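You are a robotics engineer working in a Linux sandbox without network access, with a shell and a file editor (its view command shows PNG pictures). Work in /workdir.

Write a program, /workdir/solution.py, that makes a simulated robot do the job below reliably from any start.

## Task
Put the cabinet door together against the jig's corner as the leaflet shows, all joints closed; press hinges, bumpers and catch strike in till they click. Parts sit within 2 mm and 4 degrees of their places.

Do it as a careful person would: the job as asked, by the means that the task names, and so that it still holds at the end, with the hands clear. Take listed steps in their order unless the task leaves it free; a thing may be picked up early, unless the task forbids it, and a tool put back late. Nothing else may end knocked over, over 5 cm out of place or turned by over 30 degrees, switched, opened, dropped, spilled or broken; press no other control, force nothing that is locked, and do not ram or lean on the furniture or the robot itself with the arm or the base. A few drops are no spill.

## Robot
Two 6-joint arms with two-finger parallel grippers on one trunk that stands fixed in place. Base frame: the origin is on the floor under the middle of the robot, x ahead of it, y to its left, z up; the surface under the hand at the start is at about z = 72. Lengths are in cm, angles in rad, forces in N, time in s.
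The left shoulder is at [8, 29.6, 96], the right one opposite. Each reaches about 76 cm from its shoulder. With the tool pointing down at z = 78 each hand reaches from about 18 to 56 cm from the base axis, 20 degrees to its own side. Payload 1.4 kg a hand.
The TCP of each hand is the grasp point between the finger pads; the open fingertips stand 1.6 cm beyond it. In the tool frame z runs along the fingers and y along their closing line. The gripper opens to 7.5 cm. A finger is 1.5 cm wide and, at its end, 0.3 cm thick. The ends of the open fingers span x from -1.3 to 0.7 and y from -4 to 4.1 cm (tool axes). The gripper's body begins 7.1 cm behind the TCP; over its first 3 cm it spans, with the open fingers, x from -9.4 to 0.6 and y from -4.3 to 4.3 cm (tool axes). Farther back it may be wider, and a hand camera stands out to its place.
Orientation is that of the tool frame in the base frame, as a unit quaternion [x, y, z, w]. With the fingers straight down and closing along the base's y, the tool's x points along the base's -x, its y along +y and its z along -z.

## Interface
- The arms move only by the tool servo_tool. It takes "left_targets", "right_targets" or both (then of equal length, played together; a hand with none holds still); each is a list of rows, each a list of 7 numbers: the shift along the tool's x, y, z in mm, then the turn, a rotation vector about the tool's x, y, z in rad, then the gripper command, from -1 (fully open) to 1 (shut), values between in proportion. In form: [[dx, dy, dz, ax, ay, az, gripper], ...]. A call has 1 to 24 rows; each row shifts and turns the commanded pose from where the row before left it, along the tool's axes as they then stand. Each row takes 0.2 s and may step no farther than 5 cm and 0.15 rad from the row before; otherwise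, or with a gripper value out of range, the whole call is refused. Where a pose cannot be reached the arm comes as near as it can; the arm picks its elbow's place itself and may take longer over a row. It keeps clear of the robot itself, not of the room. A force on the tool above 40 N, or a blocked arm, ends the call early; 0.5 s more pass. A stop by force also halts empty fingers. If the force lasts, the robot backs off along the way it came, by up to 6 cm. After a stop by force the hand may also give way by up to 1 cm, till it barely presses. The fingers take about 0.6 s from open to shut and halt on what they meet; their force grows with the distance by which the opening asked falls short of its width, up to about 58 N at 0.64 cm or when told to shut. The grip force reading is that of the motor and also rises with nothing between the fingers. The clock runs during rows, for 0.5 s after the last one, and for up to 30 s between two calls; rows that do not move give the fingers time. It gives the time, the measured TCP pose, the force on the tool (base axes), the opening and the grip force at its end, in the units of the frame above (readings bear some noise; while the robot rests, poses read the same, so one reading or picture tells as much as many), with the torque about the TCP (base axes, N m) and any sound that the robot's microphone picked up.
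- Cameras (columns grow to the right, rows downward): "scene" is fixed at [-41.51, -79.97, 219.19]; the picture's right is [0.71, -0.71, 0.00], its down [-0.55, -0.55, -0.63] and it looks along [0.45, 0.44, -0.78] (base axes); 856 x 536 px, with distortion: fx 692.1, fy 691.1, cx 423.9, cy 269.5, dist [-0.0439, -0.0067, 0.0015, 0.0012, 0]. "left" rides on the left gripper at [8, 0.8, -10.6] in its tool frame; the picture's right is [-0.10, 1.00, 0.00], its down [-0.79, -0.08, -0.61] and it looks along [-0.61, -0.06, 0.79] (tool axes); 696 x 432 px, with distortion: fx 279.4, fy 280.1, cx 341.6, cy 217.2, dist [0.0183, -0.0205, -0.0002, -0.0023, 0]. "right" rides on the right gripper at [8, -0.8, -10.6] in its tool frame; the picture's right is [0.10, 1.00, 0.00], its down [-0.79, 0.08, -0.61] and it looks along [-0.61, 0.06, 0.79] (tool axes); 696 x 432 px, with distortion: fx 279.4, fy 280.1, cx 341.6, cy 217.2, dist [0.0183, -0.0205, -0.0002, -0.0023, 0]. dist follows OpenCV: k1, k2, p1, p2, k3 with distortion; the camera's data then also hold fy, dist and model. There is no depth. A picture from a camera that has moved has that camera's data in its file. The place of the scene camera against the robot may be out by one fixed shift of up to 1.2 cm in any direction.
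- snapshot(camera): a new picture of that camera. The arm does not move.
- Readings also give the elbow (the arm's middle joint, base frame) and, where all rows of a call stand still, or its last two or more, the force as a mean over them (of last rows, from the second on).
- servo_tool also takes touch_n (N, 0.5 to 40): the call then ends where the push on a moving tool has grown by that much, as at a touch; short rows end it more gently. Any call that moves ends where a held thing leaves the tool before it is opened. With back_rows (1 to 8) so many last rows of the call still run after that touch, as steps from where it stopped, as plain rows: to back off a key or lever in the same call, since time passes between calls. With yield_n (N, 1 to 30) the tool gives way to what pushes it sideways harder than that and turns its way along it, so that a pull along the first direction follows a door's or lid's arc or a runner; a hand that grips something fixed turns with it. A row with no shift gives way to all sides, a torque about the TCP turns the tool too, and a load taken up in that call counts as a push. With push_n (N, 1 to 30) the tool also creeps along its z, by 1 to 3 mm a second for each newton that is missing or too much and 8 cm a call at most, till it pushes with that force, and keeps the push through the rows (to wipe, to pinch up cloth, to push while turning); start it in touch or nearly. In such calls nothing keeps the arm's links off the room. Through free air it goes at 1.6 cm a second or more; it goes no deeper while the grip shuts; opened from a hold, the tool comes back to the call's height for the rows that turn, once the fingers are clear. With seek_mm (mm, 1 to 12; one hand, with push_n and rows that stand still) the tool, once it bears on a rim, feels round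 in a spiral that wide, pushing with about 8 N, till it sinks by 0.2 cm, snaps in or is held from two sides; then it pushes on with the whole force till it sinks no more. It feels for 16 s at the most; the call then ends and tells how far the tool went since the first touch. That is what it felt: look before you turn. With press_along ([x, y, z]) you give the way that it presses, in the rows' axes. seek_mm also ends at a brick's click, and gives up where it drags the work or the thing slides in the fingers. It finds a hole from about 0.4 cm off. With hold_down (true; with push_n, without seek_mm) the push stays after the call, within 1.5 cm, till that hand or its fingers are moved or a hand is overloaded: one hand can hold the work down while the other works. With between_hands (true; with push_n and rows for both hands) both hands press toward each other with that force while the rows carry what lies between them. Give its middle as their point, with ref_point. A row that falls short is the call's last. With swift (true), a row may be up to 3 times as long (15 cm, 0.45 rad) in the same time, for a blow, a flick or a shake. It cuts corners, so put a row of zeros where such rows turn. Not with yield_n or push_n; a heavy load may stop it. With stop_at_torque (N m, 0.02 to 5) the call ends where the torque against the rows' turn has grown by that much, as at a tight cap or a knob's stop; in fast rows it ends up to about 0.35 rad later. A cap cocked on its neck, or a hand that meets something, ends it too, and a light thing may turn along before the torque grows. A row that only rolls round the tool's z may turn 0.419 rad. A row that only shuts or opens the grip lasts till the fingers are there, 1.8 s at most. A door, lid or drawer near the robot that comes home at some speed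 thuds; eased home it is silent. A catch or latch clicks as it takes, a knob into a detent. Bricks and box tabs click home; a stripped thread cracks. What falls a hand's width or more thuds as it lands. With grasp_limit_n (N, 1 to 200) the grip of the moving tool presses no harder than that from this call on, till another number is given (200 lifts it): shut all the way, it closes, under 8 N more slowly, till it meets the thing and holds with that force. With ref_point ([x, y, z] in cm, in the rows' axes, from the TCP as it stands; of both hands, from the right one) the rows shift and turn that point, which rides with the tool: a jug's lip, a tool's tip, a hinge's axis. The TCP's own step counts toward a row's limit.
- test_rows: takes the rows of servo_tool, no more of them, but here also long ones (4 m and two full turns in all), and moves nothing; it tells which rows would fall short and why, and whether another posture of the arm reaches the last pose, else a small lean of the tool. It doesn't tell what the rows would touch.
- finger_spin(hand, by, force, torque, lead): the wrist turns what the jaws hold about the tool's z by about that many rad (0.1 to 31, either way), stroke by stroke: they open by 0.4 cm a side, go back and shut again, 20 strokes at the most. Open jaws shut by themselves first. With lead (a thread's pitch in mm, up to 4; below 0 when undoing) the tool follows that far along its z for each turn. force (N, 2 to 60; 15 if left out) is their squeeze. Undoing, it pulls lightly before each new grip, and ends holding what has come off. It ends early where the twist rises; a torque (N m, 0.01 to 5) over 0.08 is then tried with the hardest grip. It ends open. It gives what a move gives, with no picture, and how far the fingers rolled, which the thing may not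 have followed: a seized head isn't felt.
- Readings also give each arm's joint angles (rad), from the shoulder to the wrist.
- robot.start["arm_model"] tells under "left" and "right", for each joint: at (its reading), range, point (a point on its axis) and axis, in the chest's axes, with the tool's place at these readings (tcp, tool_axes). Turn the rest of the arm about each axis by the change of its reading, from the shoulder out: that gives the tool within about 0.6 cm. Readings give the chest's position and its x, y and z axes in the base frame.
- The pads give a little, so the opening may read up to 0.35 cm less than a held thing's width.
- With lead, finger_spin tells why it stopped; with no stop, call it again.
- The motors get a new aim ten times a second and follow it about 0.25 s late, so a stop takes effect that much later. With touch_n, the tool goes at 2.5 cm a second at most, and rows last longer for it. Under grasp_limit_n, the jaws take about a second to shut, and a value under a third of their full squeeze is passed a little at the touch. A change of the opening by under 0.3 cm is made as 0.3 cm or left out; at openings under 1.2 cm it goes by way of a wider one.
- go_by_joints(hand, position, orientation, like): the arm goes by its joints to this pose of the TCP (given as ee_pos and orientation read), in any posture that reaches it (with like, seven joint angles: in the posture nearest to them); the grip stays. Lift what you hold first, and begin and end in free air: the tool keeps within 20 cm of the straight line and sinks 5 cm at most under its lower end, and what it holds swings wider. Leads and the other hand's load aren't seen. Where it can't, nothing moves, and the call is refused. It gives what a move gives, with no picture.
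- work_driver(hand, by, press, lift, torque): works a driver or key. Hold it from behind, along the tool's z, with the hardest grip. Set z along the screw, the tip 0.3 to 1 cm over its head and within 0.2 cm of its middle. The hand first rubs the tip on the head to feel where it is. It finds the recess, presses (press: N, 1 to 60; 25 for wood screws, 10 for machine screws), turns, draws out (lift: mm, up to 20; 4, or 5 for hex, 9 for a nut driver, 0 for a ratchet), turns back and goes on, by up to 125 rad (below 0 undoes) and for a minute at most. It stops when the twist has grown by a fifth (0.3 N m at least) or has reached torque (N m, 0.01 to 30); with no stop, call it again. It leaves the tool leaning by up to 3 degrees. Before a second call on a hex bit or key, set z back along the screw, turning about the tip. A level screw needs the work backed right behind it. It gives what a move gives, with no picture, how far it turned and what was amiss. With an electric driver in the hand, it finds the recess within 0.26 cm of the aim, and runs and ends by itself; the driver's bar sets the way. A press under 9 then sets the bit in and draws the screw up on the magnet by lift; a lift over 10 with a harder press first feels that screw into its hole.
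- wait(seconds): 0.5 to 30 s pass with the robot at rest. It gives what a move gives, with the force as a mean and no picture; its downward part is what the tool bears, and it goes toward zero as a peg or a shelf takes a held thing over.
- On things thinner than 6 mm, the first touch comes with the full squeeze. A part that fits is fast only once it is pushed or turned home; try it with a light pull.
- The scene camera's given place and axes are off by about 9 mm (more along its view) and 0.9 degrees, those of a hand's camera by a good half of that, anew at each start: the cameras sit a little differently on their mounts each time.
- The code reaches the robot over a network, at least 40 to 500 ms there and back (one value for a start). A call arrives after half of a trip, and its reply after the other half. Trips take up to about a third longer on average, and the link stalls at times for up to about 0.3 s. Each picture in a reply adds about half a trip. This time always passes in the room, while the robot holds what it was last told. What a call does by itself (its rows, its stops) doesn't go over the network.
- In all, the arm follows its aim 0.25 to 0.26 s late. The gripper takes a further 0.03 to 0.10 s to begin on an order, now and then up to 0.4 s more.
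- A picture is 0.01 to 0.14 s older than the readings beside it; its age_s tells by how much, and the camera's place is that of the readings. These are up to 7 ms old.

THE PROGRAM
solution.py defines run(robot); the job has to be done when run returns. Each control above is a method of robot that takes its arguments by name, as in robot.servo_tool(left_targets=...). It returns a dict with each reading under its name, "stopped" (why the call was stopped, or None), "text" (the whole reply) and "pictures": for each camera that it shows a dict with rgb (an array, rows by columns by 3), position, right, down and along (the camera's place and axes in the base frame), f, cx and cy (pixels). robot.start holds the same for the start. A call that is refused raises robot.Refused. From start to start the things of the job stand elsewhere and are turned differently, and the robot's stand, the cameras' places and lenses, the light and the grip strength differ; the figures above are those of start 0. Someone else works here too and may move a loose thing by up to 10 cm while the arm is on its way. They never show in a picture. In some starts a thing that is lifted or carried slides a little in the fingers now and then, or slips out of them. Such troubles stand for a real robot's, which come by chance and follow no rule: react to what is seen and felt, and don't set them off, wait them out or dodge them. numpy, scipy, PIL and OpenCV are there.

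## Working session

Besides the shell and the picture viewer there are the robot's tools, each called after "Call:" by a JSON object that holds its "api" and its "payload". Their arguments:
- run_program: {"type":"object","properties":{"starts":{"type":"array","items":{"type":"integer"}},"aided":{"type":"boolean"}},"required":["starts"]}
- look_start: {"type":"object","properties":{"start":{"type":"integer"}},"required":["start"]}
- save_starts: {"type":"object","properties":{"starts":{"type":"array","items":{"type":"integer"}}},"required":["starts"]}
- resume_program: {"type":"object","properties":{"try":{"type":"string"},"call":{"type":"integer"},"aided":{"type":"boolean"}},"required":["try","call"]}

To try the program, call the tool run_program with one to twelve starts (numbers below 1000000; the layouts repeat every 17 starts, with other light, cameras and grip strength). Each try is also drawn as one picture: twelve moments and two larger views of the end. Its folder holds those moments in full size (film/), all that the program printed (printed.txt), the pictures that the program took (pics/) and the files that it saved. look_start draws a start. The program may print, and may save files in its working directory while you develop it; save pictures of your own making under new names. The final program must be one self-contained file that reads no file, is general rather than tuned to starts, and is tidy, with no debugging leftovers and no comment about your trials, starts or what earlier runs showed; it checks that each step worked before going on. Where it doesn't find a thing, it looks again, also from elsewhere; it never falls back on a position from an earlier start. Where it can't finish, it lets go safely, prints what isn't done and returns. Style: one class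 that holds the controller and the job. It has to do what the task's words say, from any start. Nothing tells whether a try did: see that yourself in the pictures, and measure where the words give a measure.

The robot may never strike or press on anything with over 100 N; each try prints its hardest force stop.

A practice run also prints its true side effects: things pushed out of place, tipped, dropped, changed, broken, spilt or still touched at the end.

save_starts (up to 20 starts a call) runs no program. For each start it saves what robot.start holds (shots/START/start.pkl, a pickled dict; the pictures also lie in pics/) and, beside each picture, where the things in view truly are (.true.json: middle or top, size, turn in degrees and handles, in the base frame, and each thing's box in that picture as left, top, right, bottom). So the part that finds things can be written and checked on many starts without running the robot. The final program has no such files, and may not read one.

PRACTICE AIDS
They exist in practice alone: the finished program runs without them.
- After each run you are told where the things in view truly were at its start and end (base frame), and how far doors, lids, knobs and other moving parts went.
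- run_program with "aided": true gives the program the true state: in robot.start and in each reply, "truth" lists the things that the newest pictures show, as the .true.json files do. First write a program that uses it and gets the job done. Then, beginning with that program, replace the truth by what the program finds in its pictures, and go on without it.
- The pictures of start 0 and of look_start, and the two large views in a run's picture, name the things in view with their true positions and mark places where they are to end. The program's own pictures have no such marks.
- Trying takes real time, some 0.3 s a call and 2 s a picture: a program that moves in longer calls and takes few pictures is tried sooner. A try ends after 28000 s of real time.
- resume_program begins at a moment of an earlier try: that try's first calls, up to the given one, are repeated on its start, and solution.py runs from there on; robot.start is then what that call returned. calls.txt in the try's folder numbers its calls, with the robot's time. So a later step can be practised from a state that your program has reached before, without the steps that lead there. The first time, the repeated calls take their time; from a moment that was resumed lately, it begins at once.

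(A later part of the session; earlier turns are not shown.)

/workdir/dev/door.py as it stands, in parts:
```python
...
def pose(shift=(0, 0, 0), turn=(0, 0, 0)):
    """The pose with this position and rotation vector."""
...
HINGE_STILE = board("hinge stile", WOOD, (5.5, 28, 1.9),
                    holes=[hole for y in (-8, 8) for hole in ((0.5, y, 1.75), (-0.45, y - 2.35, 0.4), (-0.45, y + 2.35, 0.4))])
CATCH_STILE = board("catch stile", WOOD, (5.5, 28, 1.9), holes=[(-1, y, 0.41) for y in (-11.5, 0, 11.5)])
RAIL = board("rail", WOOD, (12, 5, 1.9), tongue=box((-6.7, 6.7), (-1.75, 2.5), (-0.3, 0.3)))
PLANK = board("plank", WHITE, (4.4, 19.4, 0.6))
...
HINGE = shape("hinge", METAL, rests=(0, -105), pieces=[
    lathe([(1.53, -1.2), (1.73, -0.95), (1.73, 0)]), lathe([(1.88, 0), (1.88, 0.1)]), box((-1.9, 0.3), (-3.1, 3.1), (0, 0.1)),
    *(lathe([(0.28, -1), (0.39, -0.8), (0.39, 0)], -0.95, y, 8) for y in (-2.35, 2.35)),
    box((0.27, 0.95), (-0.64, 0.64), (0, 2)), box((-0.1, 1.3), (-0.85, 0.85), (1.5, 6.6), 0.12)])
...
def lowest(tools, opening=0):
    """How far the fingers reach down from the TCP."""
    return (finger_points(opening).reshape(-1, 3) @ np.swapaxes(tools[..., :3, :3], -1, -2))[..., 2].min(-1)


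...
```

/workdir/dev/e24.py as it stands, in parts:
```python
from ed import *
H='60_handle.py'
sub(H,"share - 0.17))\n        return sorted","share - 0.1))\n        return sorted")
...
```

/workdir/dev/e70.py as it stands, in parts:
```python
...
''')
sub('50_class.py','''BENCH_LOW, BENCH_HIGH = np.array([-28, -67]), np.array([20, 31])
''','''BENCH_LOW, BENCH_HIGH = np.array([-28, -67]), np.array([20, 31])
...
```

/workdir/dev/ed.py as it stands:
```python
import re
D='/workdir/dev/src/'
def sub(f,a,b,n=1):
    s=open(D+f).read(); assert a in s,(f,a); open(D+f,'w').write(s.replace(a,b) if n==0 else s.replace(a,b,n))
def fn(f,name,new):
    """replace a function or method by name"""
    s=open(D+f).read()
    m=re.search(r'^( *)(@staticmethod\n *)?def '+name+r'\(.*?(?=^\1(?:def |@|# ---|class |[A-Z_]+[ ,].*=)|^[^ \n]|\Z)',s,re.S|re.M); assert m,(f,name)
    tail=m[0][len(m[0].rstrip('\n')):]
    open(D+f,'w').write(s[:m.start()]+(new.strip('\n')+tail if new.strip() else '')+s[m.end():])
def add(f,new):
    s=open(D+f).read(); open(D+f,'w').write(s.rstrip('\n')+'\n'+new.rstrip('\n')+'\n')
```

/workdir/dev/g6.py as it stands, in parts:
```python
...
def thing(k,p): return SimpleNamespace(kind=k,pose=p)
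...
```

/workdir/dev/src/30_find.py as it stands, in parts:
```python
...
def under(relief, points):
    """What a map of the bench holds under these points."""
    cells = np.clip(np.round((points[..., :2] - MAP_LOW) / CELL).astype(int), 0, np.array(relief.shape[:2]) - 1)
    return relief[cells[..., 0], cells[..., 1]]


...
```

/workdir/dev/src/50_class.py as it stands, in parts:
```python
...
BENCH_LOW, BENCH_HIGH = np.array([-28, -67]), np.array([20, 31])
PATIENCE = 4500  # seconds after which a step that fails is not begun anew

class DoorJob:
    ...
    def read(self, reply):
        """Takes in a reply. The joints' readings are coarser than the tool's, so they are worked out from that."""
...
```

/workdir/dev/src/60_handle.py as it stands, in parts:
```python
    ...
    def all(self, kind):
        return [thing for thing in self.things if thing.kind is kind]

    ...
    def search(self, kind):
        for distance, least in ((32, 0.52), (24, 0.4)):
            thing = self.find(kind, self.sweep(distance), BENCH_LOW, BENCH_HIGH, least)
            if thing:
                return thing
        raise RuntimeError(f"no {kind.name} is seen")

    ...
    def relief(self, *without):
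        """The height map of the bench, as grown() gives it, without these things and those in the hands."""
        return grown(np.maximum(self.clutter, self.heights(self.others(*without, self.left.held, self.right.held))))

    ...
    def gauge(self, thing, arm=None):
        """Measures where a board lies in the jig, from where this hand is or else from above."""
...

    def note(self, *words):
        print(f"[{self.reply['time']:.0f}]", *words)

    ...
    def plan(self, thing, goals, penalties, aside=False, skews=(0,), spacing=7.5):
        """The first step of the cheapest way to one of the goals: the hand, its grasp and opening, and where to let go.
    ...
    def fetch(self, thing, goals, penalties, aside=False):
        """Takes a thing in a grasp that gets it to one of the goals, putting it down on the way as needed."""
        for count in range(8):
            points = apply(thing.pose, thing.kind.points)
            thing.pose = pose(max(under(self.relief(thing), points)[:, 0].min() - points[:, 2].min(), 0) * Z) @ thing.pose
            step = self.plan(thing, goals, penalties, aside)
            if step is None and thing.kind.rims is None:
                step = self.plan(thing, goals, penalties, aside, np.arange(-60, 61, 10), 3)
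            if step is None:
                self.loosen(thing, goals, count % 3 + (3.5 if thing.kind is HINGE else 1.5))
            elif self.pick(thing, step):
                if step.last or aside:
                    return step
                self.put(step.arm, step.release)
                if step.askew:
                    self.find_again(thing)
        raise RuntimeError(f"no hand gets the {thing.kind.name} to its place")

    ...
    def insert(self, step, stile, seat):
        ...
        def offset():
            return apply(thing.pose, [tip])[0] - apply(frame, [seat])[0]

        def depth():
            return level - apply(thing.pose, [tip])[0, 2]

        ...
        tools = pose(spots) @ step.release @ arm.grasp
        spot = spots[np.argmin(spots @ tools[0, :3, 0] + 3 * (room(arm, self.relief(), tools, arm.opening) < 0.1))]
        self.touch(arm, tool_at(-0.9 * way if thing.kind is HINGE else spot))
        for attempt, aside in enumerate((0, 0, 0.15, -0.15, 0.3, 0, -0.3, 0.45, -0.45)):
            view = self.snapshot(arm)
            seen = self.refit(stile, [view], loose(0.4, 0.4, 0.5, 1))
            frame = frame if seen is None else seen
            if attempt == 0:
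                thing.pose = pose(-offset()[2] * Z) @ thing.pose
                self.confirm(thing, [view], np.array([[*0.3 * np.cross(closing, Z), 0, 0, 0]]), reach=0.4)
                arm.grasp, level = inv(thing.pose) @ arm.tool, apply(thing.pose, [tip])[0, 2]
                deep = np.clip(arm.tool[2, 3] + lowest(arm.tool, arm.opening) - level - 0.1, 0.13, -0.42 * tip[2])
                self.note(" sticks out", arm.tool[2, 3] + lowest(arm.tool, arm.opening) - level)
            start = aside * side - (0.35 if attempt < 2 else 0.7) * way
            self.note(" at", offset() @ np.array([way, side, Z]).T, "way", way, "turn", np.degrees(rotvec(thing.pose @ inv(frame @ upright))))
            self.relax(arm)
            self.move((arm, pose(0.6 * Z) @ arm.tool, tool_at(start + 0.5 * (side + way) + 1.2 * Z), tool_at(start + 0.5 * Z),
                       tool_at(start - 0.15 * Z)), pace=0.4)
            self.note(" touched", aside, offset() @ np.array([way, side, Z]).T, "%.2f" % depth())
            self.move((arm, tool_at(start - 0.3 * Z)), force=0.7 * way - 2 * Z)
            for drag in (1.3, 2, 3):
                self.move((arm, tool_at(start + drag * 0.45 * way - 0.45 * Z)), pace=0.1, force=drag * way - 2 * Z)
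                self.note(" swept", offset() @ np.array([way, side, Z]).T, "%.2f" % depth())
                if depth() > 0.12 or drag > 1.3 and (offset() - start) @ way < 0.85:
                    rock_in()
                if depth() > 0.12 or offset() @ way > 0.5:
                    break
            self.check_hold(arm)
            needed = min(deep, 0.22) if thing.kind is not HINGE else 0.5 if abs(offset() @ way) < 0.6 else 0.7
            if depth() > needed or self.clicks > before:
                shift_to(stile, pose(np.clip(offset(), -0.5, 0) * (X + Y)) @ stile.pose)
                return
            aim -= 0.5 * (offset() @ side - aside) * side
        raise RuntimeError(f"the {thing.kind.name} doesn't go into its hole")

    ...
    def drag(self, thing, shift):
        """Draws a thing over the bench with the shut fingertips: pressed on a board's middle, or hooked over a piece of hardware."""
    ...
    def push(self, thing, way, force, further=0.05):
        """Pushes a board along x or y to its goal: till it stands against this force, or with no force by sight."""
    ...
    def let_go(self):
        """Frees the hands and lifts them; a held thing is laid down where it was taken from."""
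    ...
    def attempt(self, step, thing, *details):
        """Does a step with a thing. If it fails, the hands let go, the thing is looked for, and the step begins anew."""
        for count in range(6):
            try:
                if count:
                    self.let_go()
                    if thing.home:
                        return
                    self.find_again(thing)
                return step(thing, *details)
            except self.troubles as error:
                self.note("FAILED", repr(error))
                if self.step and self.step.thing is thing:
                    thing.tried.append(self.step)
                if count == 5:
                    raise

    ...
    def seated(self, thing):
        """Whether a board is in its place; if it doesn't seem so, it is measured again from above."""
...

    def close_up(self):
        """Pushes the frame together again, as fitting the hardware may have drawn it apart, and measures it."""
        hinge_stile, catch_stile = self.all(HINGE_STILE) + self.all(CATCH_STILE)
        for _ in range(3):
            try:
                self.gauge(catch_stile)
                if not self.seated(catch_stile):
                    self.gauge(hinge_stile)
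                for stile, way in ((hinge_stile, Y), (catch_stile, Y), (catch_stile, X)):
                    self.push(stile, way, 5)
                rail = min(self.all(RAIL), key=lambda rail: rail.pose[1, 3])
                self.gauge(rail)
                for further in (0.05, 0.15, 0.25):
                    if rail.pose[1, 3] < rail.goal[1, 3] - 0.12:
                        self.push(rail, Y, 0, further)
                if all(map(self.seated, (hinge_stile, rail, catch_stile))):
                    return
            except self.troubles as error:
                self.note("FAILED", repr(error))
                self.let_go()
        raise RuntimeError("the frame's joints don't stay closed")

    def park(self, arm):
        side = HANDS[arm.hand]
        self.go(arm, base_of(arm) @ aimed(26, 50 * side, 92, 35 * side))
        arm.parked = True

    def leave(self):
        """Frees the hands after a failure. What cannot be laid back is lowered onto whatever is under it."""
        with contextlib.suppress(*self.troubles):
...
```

```bash
cd /workdir/dev; cp -r src src_bak18; free -m; cat > e80.py <<'E'
from ed import *
H='60_handle.py'
sub(H,'''            thing.pose = pose(max(under(self.relief(thing), points)[:, 0].min() - points[:, 2].min(), 0) * Z) @ thing.pose
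            step = self.plan(thing, goals, penalties, aside)
''','''            sunk = max(under(self.relief(thing), points)[:, 0].min() - points[:, 2].min(), 0)
            thing.pose = pose(sunk * Z) @ thing.pose
            step = self.plan(thing, goals, penalties, aside)
            if step and thing.kind is PLANK and abs(thing.pose[2, 0]) < 0.1:  # so thin a thing is taken at the height it is seen at
                thing.pose = pose(-min(sunk, 0.5) * Z) @ thing.pose
''')
sub(H,'''                thing.pose = pose(-offset()[2] * Z) @ thing.pose
''','''                slid = offset()[2]
                thing.pose = pose(-slid * Z) @ thing.pose
''')
sub(H,'''                self.note(" sticks out", arm.tool[2, 3] + lowest(arm.tool, arm.opening) - level)
''','''                self.note(" sticks out", arm.tool[2, 3] + lowest(arm.tool, arm.opening) - level, slid)
                if thing.kind is HINGE and slid > 0.9:
                    raise RuntimeError("the hinge has slid in the fingers")
''')
sub(H,'''            needed = min(deep, 0.22) if thing.kind is not HINGE else 0.5 if abs(offset() @ way) < 0.6 else 0.7
''','''            if thing.kind is HINGE and depth() > 0.5 and abs(offset() @ way) > 1 and self.clicks == before:
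                raise RuntimeError("the hinge has turned in the fingers")
            needed = min(deep, 0.22) if thing.kind is not HINGE else 0.5 if abs(offset() @ way) < 0.6 else 0.7
''')
fn(H,'close_up','''
    def close_up(self):
        """Pushes the frame together again, as fitting the hardware may have drawn it apart, and measures it."""
        hinge_stile, catch_stile = self.all(HINGE_STILE) + self.all(CATCH_STILE)
        right_rail, left_rail = sorted(self.all(RAIL), key=lambda rail: rail.pose[1, 3])
        for force in (5, 9, 9, 9):
            try:
                self.let_go()
                self.gauge(catch_stile)
                apart = not self.seated(catch_stile)
                if apart:
                    self.gauge(hinge_stile)
                for stile, way in ((hinge_stile, Y), (catch_stile, Y), (catch_stile, X)):
                    self.push(stile, way, force)
                if apart:  # what lies between the stiles has no free edge to push on
                    for part in (left_rail, *self.all(PLANK)):
                        self.drag(part, 0.8 * Y)
                        part.pose = part.goal
                    continue
                self.gauge(right_rail)
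                for further in (0.05, 0.15, 0.25):
                    if right_rail.pose[1, 3] < right_rail.goal[1, 3] - 0.12:
                        self.push(right_rail, Y, 0, further)
                if all(map(self.seated, (hinge_stile, right_rail, catch_stile))):
                    return
            except self.troubles as error:
                self.report(error)
        raise RuntimeError("the frame's joints don't stay closed")
''')
sub(H,'''                self.note("FAILED", repr(error))
                if self.step''','''                self.report(error)
                if self.step''')
sub(H,'''    def note(self, *words):''','''    def report(self, error):
        print(f"After {self.reply['time']:.0f} s a step has failed: {error}.")

    def note(self, *words):''')
sub('50_class.py','PATIENCE = 4500','PATIENCE = 4000')
E
python3 e80.py; sed -n '/^def tilted/,/^def free/p' src/30_find.py; grep -n "offset()\[2\]" src/60_handle.py; python3 - <<'E'
import glob,re,numpy as np
# how far hinges were found to have slid at the first touch
out=[]
for run in sorted(glob.glob('/workdir/runs/04[78]_*')):
    L=[l for l in open(run+'/printed.txt').read().split('\n') if 'restless' not in l]
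    kind=None
    for i,l in enumerate(L):
        m=re.search(r'plan ([a-z ]+) [lr] ',l)
        if m: kind=m[1]
        if ' in hand' in l: g=float(l.split()[-1].strip(']') or l.split()[-2])
        if 'sticks out' in l and kind=='hinge': out.append(round(float(l.split()[-1])-g+.3,2))
print(sorted(out))
E
```

```text
               total        used        free      shared  buff/cache   available
Mem:            3984         330        3676          13         203        3653
Swap:              0           0           0
def tilted(frame):
    return frame[2, 2] < np.cos(0.04)


def resting(kind, frame, ground):
    """The pose in which a level board, let down from above this pose, comes to lie on what a height map shows."""
    spots = grid(*(np.linspace(0.2 - half, half - 0.2, int(5 * half)) for half in kind.half[:2]), [1])
    slope_x, slope_y, level = optimize.linprog(Z, -spots, -under(ground, apply(frame, spots)), bounds=(None, None)).x
    return pose((level + kind.half[2] - frame[2, 3]) * Z) @ frame @ pose(turn=np.arctan([slope_y, -slope_x, 0]))


def freedom_of(kind, frame):
549:                slid = offset()[2]
[-0.2, -0.14, -0.13, -0.13, -0.11, -0.1, -0.09, -0.06, -0.06, -0.05, -0.05, -0.04, -0.04, -0.03, -0.03, -0.02, -0.02, -0.02, -0.0, 0.0, 0.01, 0.02, 0.04, 0.04, 0.04, 0.05, 0.06, 0.06, 0.08, 0.09, 0.11, 0.12, 0.13, 0.26, 0.27, 1.5]
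```

```bash
cd /workdir/dev/src; cat 10_robot.py 20_pictures.py
```

```text
# ---------------------------------------------------------------- the robot (the right arm mirrors the left)

HANDS = {"left": 1, "right": -1}
LINKS = np.array([[6, 30, 96], [2, 0, 0], [0, 0, 26.4], [24.5, 0, 6], [0, 0, -7.4], [0, 0, 0]])
AXES = np.array([-Z, Y, Y, Y, X, Z])
ZEROS = np.array([0, 0, 1, 1, 1, 0]) * np.pi / 2
# The elbow is kept short of full stretch, where the joints' friction reads as a force that stops the arm.
LIMITS = np.array([[-2.583, -1.536, 0.66, -1.536, 0.035, -2.059], [3.019, 2.059, 3.054, 1.536, 3.107, 2.059]])
WRIST = np.array([-4.4, 0, -16.63])
LINK_WEIGHTS = 9.8 * np.array([1.5, 1.0, 0.45, 0.4, 0.7])
DOWN = turned(Y, 180)
FULL_OPENING = 7.5
FRICTION = np.array([3, 6, 5.5, 5, 4.5, 4]) / 1000  # how far each joint trails its command
STIFFNESS = np.array([75, 75, 75, 11, 11, 10]) * 100  # N cm for each rad that a joint is off its command
FINGERTIP = np.array([-0.15, 0, 1.5])

# A finger's sections: z, the x of its sloping edge, and its thickness. Its straight edge lies at FINGER_FRONT.
FINGER_FRONT = 0.57
FINGER = np.array([[1.6, -0.9, 0.27], [0.9, -1.2, 0.38], [-0.4, -2.3, 0.57], [-1.6, -3.4, 0.86], [-2.4, -4.2, 1.15],
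                   [-6.0, -8.4, 2.5], [-7.1, -9.4, 2.6]])
# Straight edges of the fingers' outline as the left camera sees it: the finger's side and two points.
FINGER_EDGES = np.array([
    [-1, 0.609, -2.380, -5.216, 0.603, -0.888, -1.665], [-1, 0.575, -0.625, -0.594, 0.578, -0.273, 1.335],
    [-1, -1.188, 0.000, 0.785, -3.973, -0.163, -2.320], [-1, 0.421, -2.475, -6.256, -1.277, -2.474, -6.257],
    [1, 0.568, 0.874, -1.566, 0.570, 2.175, -4.661], [1, 0.547, 0.292, 1.336, 0.554, 0.602, -0.407],
    [1, -1.033, -0.007, 0.949, -3.364, 0.107, -1.641], [1, 0.387, 2.465, -5.747, 0.389, 2.466, -6.721],
    [1, 0.153, 2.531, -6.939, -0.582, 2.537, -6.935], [1, 0.628, -1.481, -6.440, 0.611, -2.730, -6.430]])

# Each joint truly stands off its reading by a constant, by its give under load and by its backlash.
JOINT_ERRORS = np.array([[0] * 6, [0, 5e-4, 7e-4, 8e-3, 11e-3, 9e-3], [24e-4, 5e-4, 5e-4, 10e-4, 15e-4, 5e-4]])
JOINT_ERROR_SPREAD = np.array([[1e-4, 0.007, 0.007, 0.035, 0.035, 0.035], [1e-4] * 3 + [1e-3] * 3, [4e-4] * 6])
MOUNT_SPREAD = np.repeat([0.8, 0.012], 3)
VIEW_SPREAD = np.repeat([0.03, 0.0008], 3)


def mirrored(hand, frame):
    flip = np.array([1, HANDS[hand], 1, 1])
    return frame * flip * flip[:, None]


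def aimed(x, y, z, yaw=0, pitch=0, lean=0):
    """A tool pose: fingers down, then leant to the left, pitched outward and turned about the vertical."""
    return pose([x, y, z]) @ turned(Z, yaw) @ turned(Y, -pitch) @ turned(X, lean) @ DOWN


def drawn_mount(hand):
    """The camera's pose in the tool frame by the robot's data."""
    side = HANDS[hand]
    right, along = np.array([-0.0975 * side, 0.9952, 0]), np.array([-0.6083, -0.0596 * side, 0.7915])
    axes = np.column_stack([right, np.cross(along, right), along])
    return pose([8, 0.8 * side, -10.6], Rotation.from_matrix(axes).as_rotvec())


def forward(hand, joints):
    """The frames of the six joints and of the tool."""
    frame, frames = np.eye(4), []
    for i in range(6):
        frame = frame @ pose(LINKS[i], np.multiply.outer(joints[..., i] - ZEROS[i], AXES[i]))
        frames.append(frame)
    frames.append(frame @ DOWN @ pose(-WRIST))
    return mirrored(hand, np.stack(frames, -3))


def inverse(hand, tool):
    """The joint angles for a tool pose, elbow up. Out of reach, the elbow's angle falls outside its limits."""
    link = mirrored(hand, tool) @ pose(WRIST) @ DOWN
    x, y, z = np.moveaxis(link[..., :3, 3] - LINKS[0], -1, 0)
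    swing = -np.arctan2(y, x)
    wrist = pose(turn=np.multiply.outer(swing, Z)) @ link
    pitch = np.arctan2(wrist[..., 0, 2], wrist[..., 2, 2])
    out = np.hypot(x, y) - LINKS[1, 0] - LINKS[4, 2] * np.sin(pitch)
    up = z - LINKS[4, 2] * np.cos(pitch)
    upper, fore = length(LINKS[2]), length(LINKS[3])
    bend = np.arccos(np.clip((out ** 2 + up ** 2 - upper ** 2 - fore ** 2) / (2 * upper * fore), -1, 1))
    lift = np.arctan2(out, up) - np.arctan2(fore * np.sin(bend), upper + fore * np.cos(bend))
    elbow = bend + np.arctan2(LINKS[3, 2], LINKS[3, 0])
    side = np.pi / 2 - np.arcsin(np.clip(wrist[..., 1, 2], -1, 1))
    roll = np.arctan2(wrist[..., 1, 0], wrist[..., 1, 1])
    return np.stack([swing, lift, elbow, pitch + np.pi - lift - elbow, side, roll], -1)


def slack(joints):
    """How far the joint nearest to a limit is from it."""
    return np.minimum(joints - LIMITS[0], LIMITS[1] - joints).min(-1)


def jacobian(hand, frames, point):
    """For each joint, the twist that it gives to a point riding with the tool."""
    axes = HANDS[hand] * np.einsum("...jik,jk->...ji", frames[..., :6, :3, :3], AXES * [1, HANDS[hand], 1])
    return np.concatenate([np.cross(axes, point[..., None, :] - frames[..., :6, :3, 3]), axes], -1)


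def bearing(arm, frames, force):
    """The joints' torques, in N cm, with which the arm's working point exerts a force."""
    levers = jacobian(arm.hand, frames, apply(frames[..., -1, :, :], [arm.point])[..., 0, :])[..., :3]
    return np.einsum("...ij,...j->...i", levers, force @ base_of(arm)[:3, :3])


def error_terms(arm, joints, force):
    """What JOINT_ERRORS are multiplied by. The arm's drift is the way that each joint last moved."""
    frames = forward(arm.hand, joints)
    origins = frames[..., :3, 3]
    centres = [(origins[..., i, :] + origins[..., i + 1, :]) / 2 for i in range(1, 5)]
    centres.append(apply(frames[..., 6, :, :], [[WRIST[0], 0, -10]])[..., 0, :])
    torque = -(bearing(arm, frames, force) + sum(weight * jacobian(arm.hand, frames, centre)[..., 2] * (np.arange(6) <= i + 1)
                                                 for i, (weight, centre) in enumerate(zip(LINK_WEIGHTS, centres)))) / 100
    return np.stack([np.ones_like(torque), torque, np.clip(torque / 0.05 - arm.drift, -1, 1)], -2)


def finger_points(opening, sections=FINGER, across=(0, 1)):
    """Points on the outer and inner faces of both fingers, in the tool frame."""
    points = np.array([[FINGER_FRONT + (back - FINGER_FRONT) * part, opening / 2 + layer * thickness * (1 - part / 2), z]
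                       for z, back, thickness in sections for part in across for layer in (0, 1)])
    return np.stack([points, points * [1, -1, 1]])


def base_of(arm):
    return pose(arm.state[24:27], arm.state[27:30])


def joints_for(arm, tools):
    """The joint angles that the arm reads with its tool truly at these poses, but for its give."""
    return inverse(arm.hand, inv(base_of(arm)) @ tools) - arm.state[:6]


def tool_for(arm, joints):
    return base_of(arm) @ forward(arm.hand, joints + arm.state[:6])[..., -1, :, :]


def off_body(points):
    """How far points in the robot's frame are from its platform, the arms' feet and the mast."""
    x, y, z = np.moveaxis(points, -1, 0)
    above = np.minimum(z - 85, np.minimum(np.hypot(x - 6, np.abs(y) - 30) - 7, np.hypot(x, y) - 9))
    return np.maximum(np.maximum(x - 16.8, np.abs(y) - 44.5), above)


def eased(count):
    parts = np.linspace(0, 1, count + 1)
    return 0.4 * parts + 0.6 * parts ** 2 * (3 - 2 * parts)


def between(arm, start, end, parts):
    """Poses between two, as the joints turn evenly; where the tool turns little, it keeps to the straight line."""
    parts = parts[:, None]
    path = tool_for(arm, joints_for(arm, start) * (1 - parts) + joints_for(arm, end) * parts)
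    if length(twist_between(start, end)[3:]) < 0.3:
        path[:, :3, 3] = start[:3, 3] * (1 - parts) + end[:3, 3] * parts
    return path


def reachable_steps(start, path):
    """The path with its first poses drawn toward the start, so that no step is longer than a row may be."""
    path = path.copy()
    for i, goal in enumerate(path):
        step = twist_between(start, goal)
        start = path[i] = nudged(start, step / max(1, length(step[:3]) / 4.9, length(step[3:]) / 0.148))
    return path


# ---------------------------------------------------------------- pictures

BENCH_TONE = np.float32([55, 100, 128])
# By material: how its tones step at its outline, from outside to inside.
TINTS = {WOOD: [2, 0, 0], WHITE: [1, 0.5, 0], PLATE: [2, 0, 0], METAL: [0, 1, 0], RUBBER: [-0.3, 1, 0]}


def pixels(view, local):
    """Where points given in the camera's frame appear in its picture."""
    depth = np.maximum(local[..., 2], 0.5)
    x, y = local[..., 0] / depth, local[..., 1] / depth
    k1, k2, p1, p2 = view.distortion[:4].tolist()
    r = x * x + y * y
    fade = 3.2 / np.maximum(r, 3.2)
    gain = 1 + fade * r * (k1 + fade * r * k2)
    (fx, _, cx), (_, fy, cy) = view.lens[:2].tolist()
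    return np.stack([fx * (x * gain + fade * (2 * p1 * x * y + p2 * (r + 2 * x * x))) + cx,
                     fy * (y * gain + fade * (p1 * (r + 2 * y * y) + 2 * p2 * x * y)) + cy], -1).astype(np.float32)


def sample(image, spots, mode=cv2.INTER_LINEAR):
    """The image's values at these pixel positions; zero outside it."""
    flat = spots.reshape(-1, 2).astype(np.float32)
    padded = np.concatenate([flat, np.zeros((1024 - len(flat) % 1024, 2), np.float32)]).reshape(-1, 1024, 2)
    values = cv2.remap(image, padded, None, mode).reshape(-1, *image.shape[2:])[:len(flat)]
    return values.reshape(spots.shape[:-1] + image.shape[2:])


def project(view, points):
    """Pixels of base-frame points, and which of them the picture shows clear of the gripper."""
    back = inv(view.pose).astype(points.dtype)
    local = points @ back[:3, :3].T + back[:3, 3]
    spots = pixels(view, local)
    return spots, (local[..., 2] > 1) & (sample(view.clear, spots, cv2.INTER_NEAREST) > 0)


def rays(view, spots):
    """Directions of these pixels in the camera's frame, at unit depth."""
    flat = cv2.undistortPointsIter(np.asarray(spots, float).reshape(-1, 1, 2), view.lens, view.distortion, None, None,
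                                   (cv2.TERM_CRITERIA_COUNT, 20, 0)).reshape(-1, 2)
    return np.column_stack([flat, np.ones(len(flat))])


def paint(image, view, pieces, value, margin=0):
    """Fills in the outlines of convex pieces given in the camera's frame."""
    for piece in pieces:
        outline = cv2.convexHull(np.round(pixels(view, piece) * 8).astype(np.int32))
        cv2.fillConvexPoly(image, outline, value, shift=3)
        if margin:
            cv2.polylines(image, [outline], True, value, 2 * margin, shift=3)
    return image


def clear_of_gripper(view, mount):
    """The mask of pixels that show neither the camera's own gripper nor the lens's rim."""
    rows, columns = view.rgb.shape[:2]
    mask = np.zeros((rows, columns), np.uint8)
    cv2.circle(mask, (columns // 2, rows // 2), int(1.3 * view.lens[0, 0]), 1, -1)
    mask[:2], mask[-2:], mask[:, :2], mask[:, -2:] = 0, 0, 0, 0
    pieces = [side for i in range(len(FINGER) - 1) for side in finger_points(view.opening, FINGER[i:i + 2])]
    pieces.append(grid([-9.4, 0.8], [-4.6, 4.6], [-9, -6.3]))
    return paint(mask, view, [apply(inv(mount), piece) for piece in pieces], 0, margin=3)


def log_tones(rgb):
    """Brightness, blueness and greenness, as logarithms: a shadow changes the first one alone."""
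    logs = np.log(rgb.astype(np.float32) + 6)
    return logs @ np.array([[1 / 3, -1, -0.5], [1 / 3, 0, 1], [1 / 3, 1, -0.5]], np.float32)


def bench_tone(views, points):
    """The log_tones of the bench top, the brownest thing among these points, as one camera sees it."""
    sights = [(view, *project(view, points)) for view in views]
    tones = log_tones(np.concatenate([sample(cv2.blur(view.rgb, (3, 3)), spots[seen]) for view, spots, seen in sights]))
    brown = np.abs(tones[:, 1] - np.percentile(tones[:, 1], 12)) < 0.06
    return np.median(tones[brown], 0)


def toned(rgb, bench):
    """The picture in brightness, blueness and greenness, scaled so that the bench top reads BENCH_TONE."""
    tones = log_tones(cv2.GaussianBlur(rgb.astype(np.float32), (0, 0), 0.6)) - bench
    tones[..., 0] = np.exp(tones[..., 0]) - 1
    return np.clip(BENCH_TONE + 0.5 + tones * np.float32([BENCH_TONE[0], 100, 100]), 0, 255).astype(np.uint8)


def likeness(tones, colour):
    """From 0 to 1, how much these tones look like that material."""
    light, blue, green = np.moveaxis(tones.astype(np.float32) - BENCH_TONE, -1, 0)

    def above(values, low, high):
        return np.clip((values - low) / (high - low), 0, 1)

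    if colour == TABLE:
        return above(blue, 30, 15) * above(green, -11, -6)
    if colour == WOOD:
        return above(light + blue, -10, 90) * above(blue, 48, 36)
    if colour == WHITE:
        return above(light, 5, 50) * above(blue, 30, 45)
    if colour == PLATE:
        return above(green, -4, -10) * above(light, 10, -15)
    if colour == METAL:
        return above(blue - 22 * above(light, 5, -25), 25, 45)
    return above(blue + 25 * above(light, -39, -48), 45, 70) * above(light, 10, -10)


def plane(low, high, step, z):
    """A level grid of points, x along the rows and y along the columns."""
    xs, ys = np.arange(low[0], high[0], step), np.arange(low[1], high[1], step)
    return grid(xs, ys, [z]).astype(np.float32).reshape(len(xs), len(ys), 3)


# ---------------------------------------------------------------- calibration

def outline_distance(rgb):
    """Signed distance in pixels to the outline of the dark gripper before a light wall, at threefold size."""
    grey = cv2.resize(rgb.mean(2, dtype=np.float32), None, fx=3, fy=3, interpolation=cv2.INTER_CUBIC)
    rows, columns = grey.shape
    split = cv2.threshold(grey[rows // 2:, columns // 5:-columns // 5].clip(0, 255).astype(np.uint8), 0, 1, cv2.THRESH_OTSU)[0]
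    low, high = (cv2.blur(spread(grey, np.ones((25, 25))), (9, 9)) for spread in (cv2.erode, cv2.dilate))
    dark = grey < np.where((low < split) & (high > split) & (high - low > 70), (low + high) / 2, split)
    outlines = cv2.findContours(dark.astype(np.uint8), cv2.RETR_EXTERNAL, cv2.CHAIN_APPROX_NONE)[0]
    gripper = max(outlines, key=lambda outline: cv2.pointPolygonTest(outline, (columns / 2, 0.95 * rows), True))
    inside = cv2.drawContours(np.zeros(dark.shape, np.uint8), [gripper], -1, 1, -1)
    distance = cv2.distanceTransform(1 - inside, cv2.DIST_L2, 5) - cv2.distanceTransform(inside, cv2.DIST_L2, 5)
    return cv2.GaussianBlur(distance + inside - np.float32(0.5), (0, 0), 1.2) / 3


def mount_from_fingers(hand, views):
    """The twist from the drawn to the true camera mount by the fingers' outline, and the misfit in pixels."""
    maps = [outline_distance(view.rgb) for view in views]
    along = np.linspace(0, 1, 7)[:, None, None]
    edges = FINGER_EDGES[:, 1:4] * (1 - along) + FINGER_EDGES[:, 4:] * along

    def misfit(scaled):
        back, parts = inv(nudged(drawn_mount(hand), scaled * MOUNT_SPREAD)), []
        for view, distance in zip(views, maps):
            points = (edges + FINGER_EDGES[:, :1] * view.opening / 2 * Y).reshape(-1, 3) * [1, HANDS[hand], 1]
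            spots = pixels(view, apply(back, points)) * 3 + 1
            parts.append(ndimage.map_coordinates(distance, spots.T[::-1], order=1, mode="nearest"))
        return np.concatenate(parts + [0.3 * scaled])

    def slopes(scaled):
        return optimize.approx_fprime(scaled, misfit, 0.01)

    fit = optimize.least_squares(misfit, np.zeros(6), slopes, loss="soft_l1", f_scale=0.5)
    return fit.x * MOUNT_SPREAD, np.percentile(np.abs(fit.fun), 80)


def matched_features(views, level):
    """Features of the bench in all views: the view and the ray of each, and the pairs that look alike."""
    sift = cv2.SIFT_create(contrastThreshold=0.015, edgeThreshold=6, enable_precise_upscale=True)
    found = []
    for view in views:
        y = view.pose[1, 3]
        points = plane([14, y - 33], [76, y + 33], 0.12, level)
        spots, seen = project(view, points)
        flat = sample(cv2.cvtColor(view.rgb, cv2.COLOR_RGB2GRAY), spots, cv2.INTER_CUBIC)
        keys = sift.detect(flat, cv2.erode(seen.astype(np.uint8), np.ones((11, 11))))
        keys = [cv2.KeyPoint(*key.pt, key.size, 0, key.response, key.octave)
                for key in {key.pt: key for key in keys if key.size < 12}.values()]
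        looks = sift.compute(flat, keys)[1]
        at = np.array([key.pt for key in keys])
        places = points[0, 0] + np.column_stack([at[:, ::-1] * 0.12, np.zeros(len(at))])
        found.append((places, rays(view, project(view, places)[0]), np.sqrt(looks / looks.sum(1, keepdims=True))))
    first = np.cumsum([0] + [len(places) for places, _, _ in found])
    pairs = []
    for (i, a), (j, b) in itertools.combinations(enumerate(found), 2):
        alike = (a[2] @ b[2].T) * (length(a[0][:, None] - b[0]) < 8)
        rows, best = np.arange(len(alike)), alike.argmax(1)
        second, top = np.partition(alike, -2)[:, -2:].T
        good = (alike.argmax(0)[best] == rows) & (top > 0.9) & (1 - top < 0.55 * (1 - second))
        if good.sum() >= 8:
            pairs.append(np.column_stack([first[i] + rows[good], first[j] + best[good]]))
    owners = np.repeat(np.arange(len(views)), np.diff(first))
    return owners, np.concatenate([ray for _, ray, _ in found]), np.concatenate(pairs)


def true_frames(hand, state, joints, terms):
    """The frames of forward by a calibration state: the joints' errors, the camera mount's, then the robot's pose."""
    return pose(state[24:27], state[27:30]) @ forward(hand, joints + (terms * state[:18].reshape(3, 6)).sum(-2))


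def modelled_cameras(views, state):
    """Camera poses and their derivatives by the state, which goes on with a small twist for each view."""
    hand, terms = views[0].hand, np.array([view.terms for view in views])
    frames = true_frames(hand, state, np.array([view.joints for view in views]), terms)
    cameras = frames[:, -1] @ nudged(drawn_mount(hand), state[18:24])
    by_joints = np.tile(jacobian(hand, frames, cameras[:, :3, 3]).transpose(0, 2, 1), 3) * terms.reshape(-1, 1, 18)
    by_base = [carried(state[24:27], camera[:3, 3]) for camera in cameras]
    slopes = np.concatenate([by_joints, np.kron(np.eye(2), frames[:, -1, :3, :3]), by_base], 2).reshape(-1, 30)
    return nudged(cameras, state[30:].reshape(-1, 6)), np.hstack([slopes, np.eye(len(slopes))])


def adjust_bundle(views, state, prior, spread, sightings, level, level_spread, scales):
    """Fits the state and the landmarks to sightings (view, landmark, ray).

    Returns them, the state's information matrix and each sighting's misfit in pixels.
    """
    owners, marks, directions = sightings
    count, rows, focal = marks.max() + 1, np.arange(len(marks) + 1), views[0].lens[0, 0]
    cameras = modelled_cameras(views, state)[0][owners]
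    sight = np.einsum("nij,nj->ni", cameras[:, :3, :3], directions)
    hits = cameras[:, :3, 3] + sight * ((level - cameras[:, 2, 3]) / sight[:, 2])[:, None]
    points = np.column_stack([np.bincount(marks, column) / np.bincount(marks) for column in hits.T])
    for scale in scales:
        cameras, slopes = modelled_cameras(views, state)
        turn, reach = cameras[owners, :3, :3], points[marks] - cameras[owners, :3, 3]
        local = np.einsum("nji,nj->ni", turn, reach)
        image = local[:, :2] / local[:, 2:]
        error = (directions[:, :2] - image) * focal
        weight = 2 / scale / np.sqrt(1 + (length(error) / scale) ** 2)
        by_point = (np.eye(3)[:2] - image[:, :, None] * Z) @ turn.transpose(0, 2, 1)
        by_point *= (weight * focal / local[:, 2])[:, None, None]
        by_camera = np.concatenate([-by_point, np.cross(by_point, reach[:, None])], 2)
        blocks = np.tile(np.diag([0.01, 0.01, level_spread ** -2]), (count, 1, 1))
        np.add.at(blocks, marks, by_point.transpose(0, 2, 1) @ by_point)
        undo = sparse.bsr_matrix((np.linalg.inv(blocks), np.arange(count), np.arange(count + 1)))
        by_point = sparse.bsr_matrix((by_point, marks, rows))
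        by_camera = sparse.bsr_matrix((by_camera, owners, rows), (2 * len(marks), 6 * len(views)))
        pull, mixed = (error * weight[:, None]).ravel(), by_camera.T @ by_point
        point_pull = by_point.T @ pull + np.outer(level - points[:, 2], Z).ravel() / level_spread ** 2
        normal = slopes.T @ (by_camera.T @ by_camera - mixed @ undo @ mixed.T).toarray() @ slopes
        drive = slopes.T @ (by_camera.T @ pull - mixed @ (undo @ point_pull))
        normal += np.diag(spread ** -2)
        step = np.linalg.solve(normal, drive + (prior - state) / spread ** 2)
        state = state + step
        points += (undo @ (point_pull - mixed.T @ (slopes @ step))).reshape(-1, 3)
    return state, points, normal, length(error)


def calibration(views, mount, level):
    """The state of modelled_cameras that explains how the bench looks in one arm's views, and its information matrix."""
    prior = np.r_[JOINT_ERRORS.ravel(), mount, np.zeros(6 + 6 * len(views))]
    spread = np.r_[JOINT_ERROR_SPREAD.ravel(), np.repeat([0.015, 0.0007, 1e-5, 1e-6], 3), np.tile(VIEW_SPREAD, len(views))]
    owners, directions, pairs = matched_features(views, level)
    ends = pairs.ravel()
    sightings = owners[ends], np.arange(len(ends)) // 2, directions[ends]
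    state, points, _, misfit = adjust_bundle(views, prior, prior, spread, sightings, level, 1.0, np.geomspace(60, 3, 9))
    pairs = pairs[(misfit.reshape(-1, 2).max(1) < 2.5) & (np.abs(points[:, 2] - level) < 3)]
    tracks = connected_components(sparse.coo_matrix((np.ones(len(pairs)), pairs.T), (len(owners),) * 2), False)[1]
    sizes, seen_from = np.bincount(tracks), np.bincount(np.unique(np.column_stack([tracks, owners]), axis=0)[:, 0])
    keep = ((sizes >= 3) & (sizes == seen_from))[tracks]
    sightings = owners[keep], np.unique(tracks[keep], return_inverse=True)[1], directions[keep]
    scales = np.r_[np.geomspace(4, 0.6, 6), [0.6] * 5]
    state, _, information, _ = adjust_bundle(views, state, prior, spread, sightings, level, 100.0, scales)
    information[24:30] = information[:, 24:30] = 0
    return state, information
```

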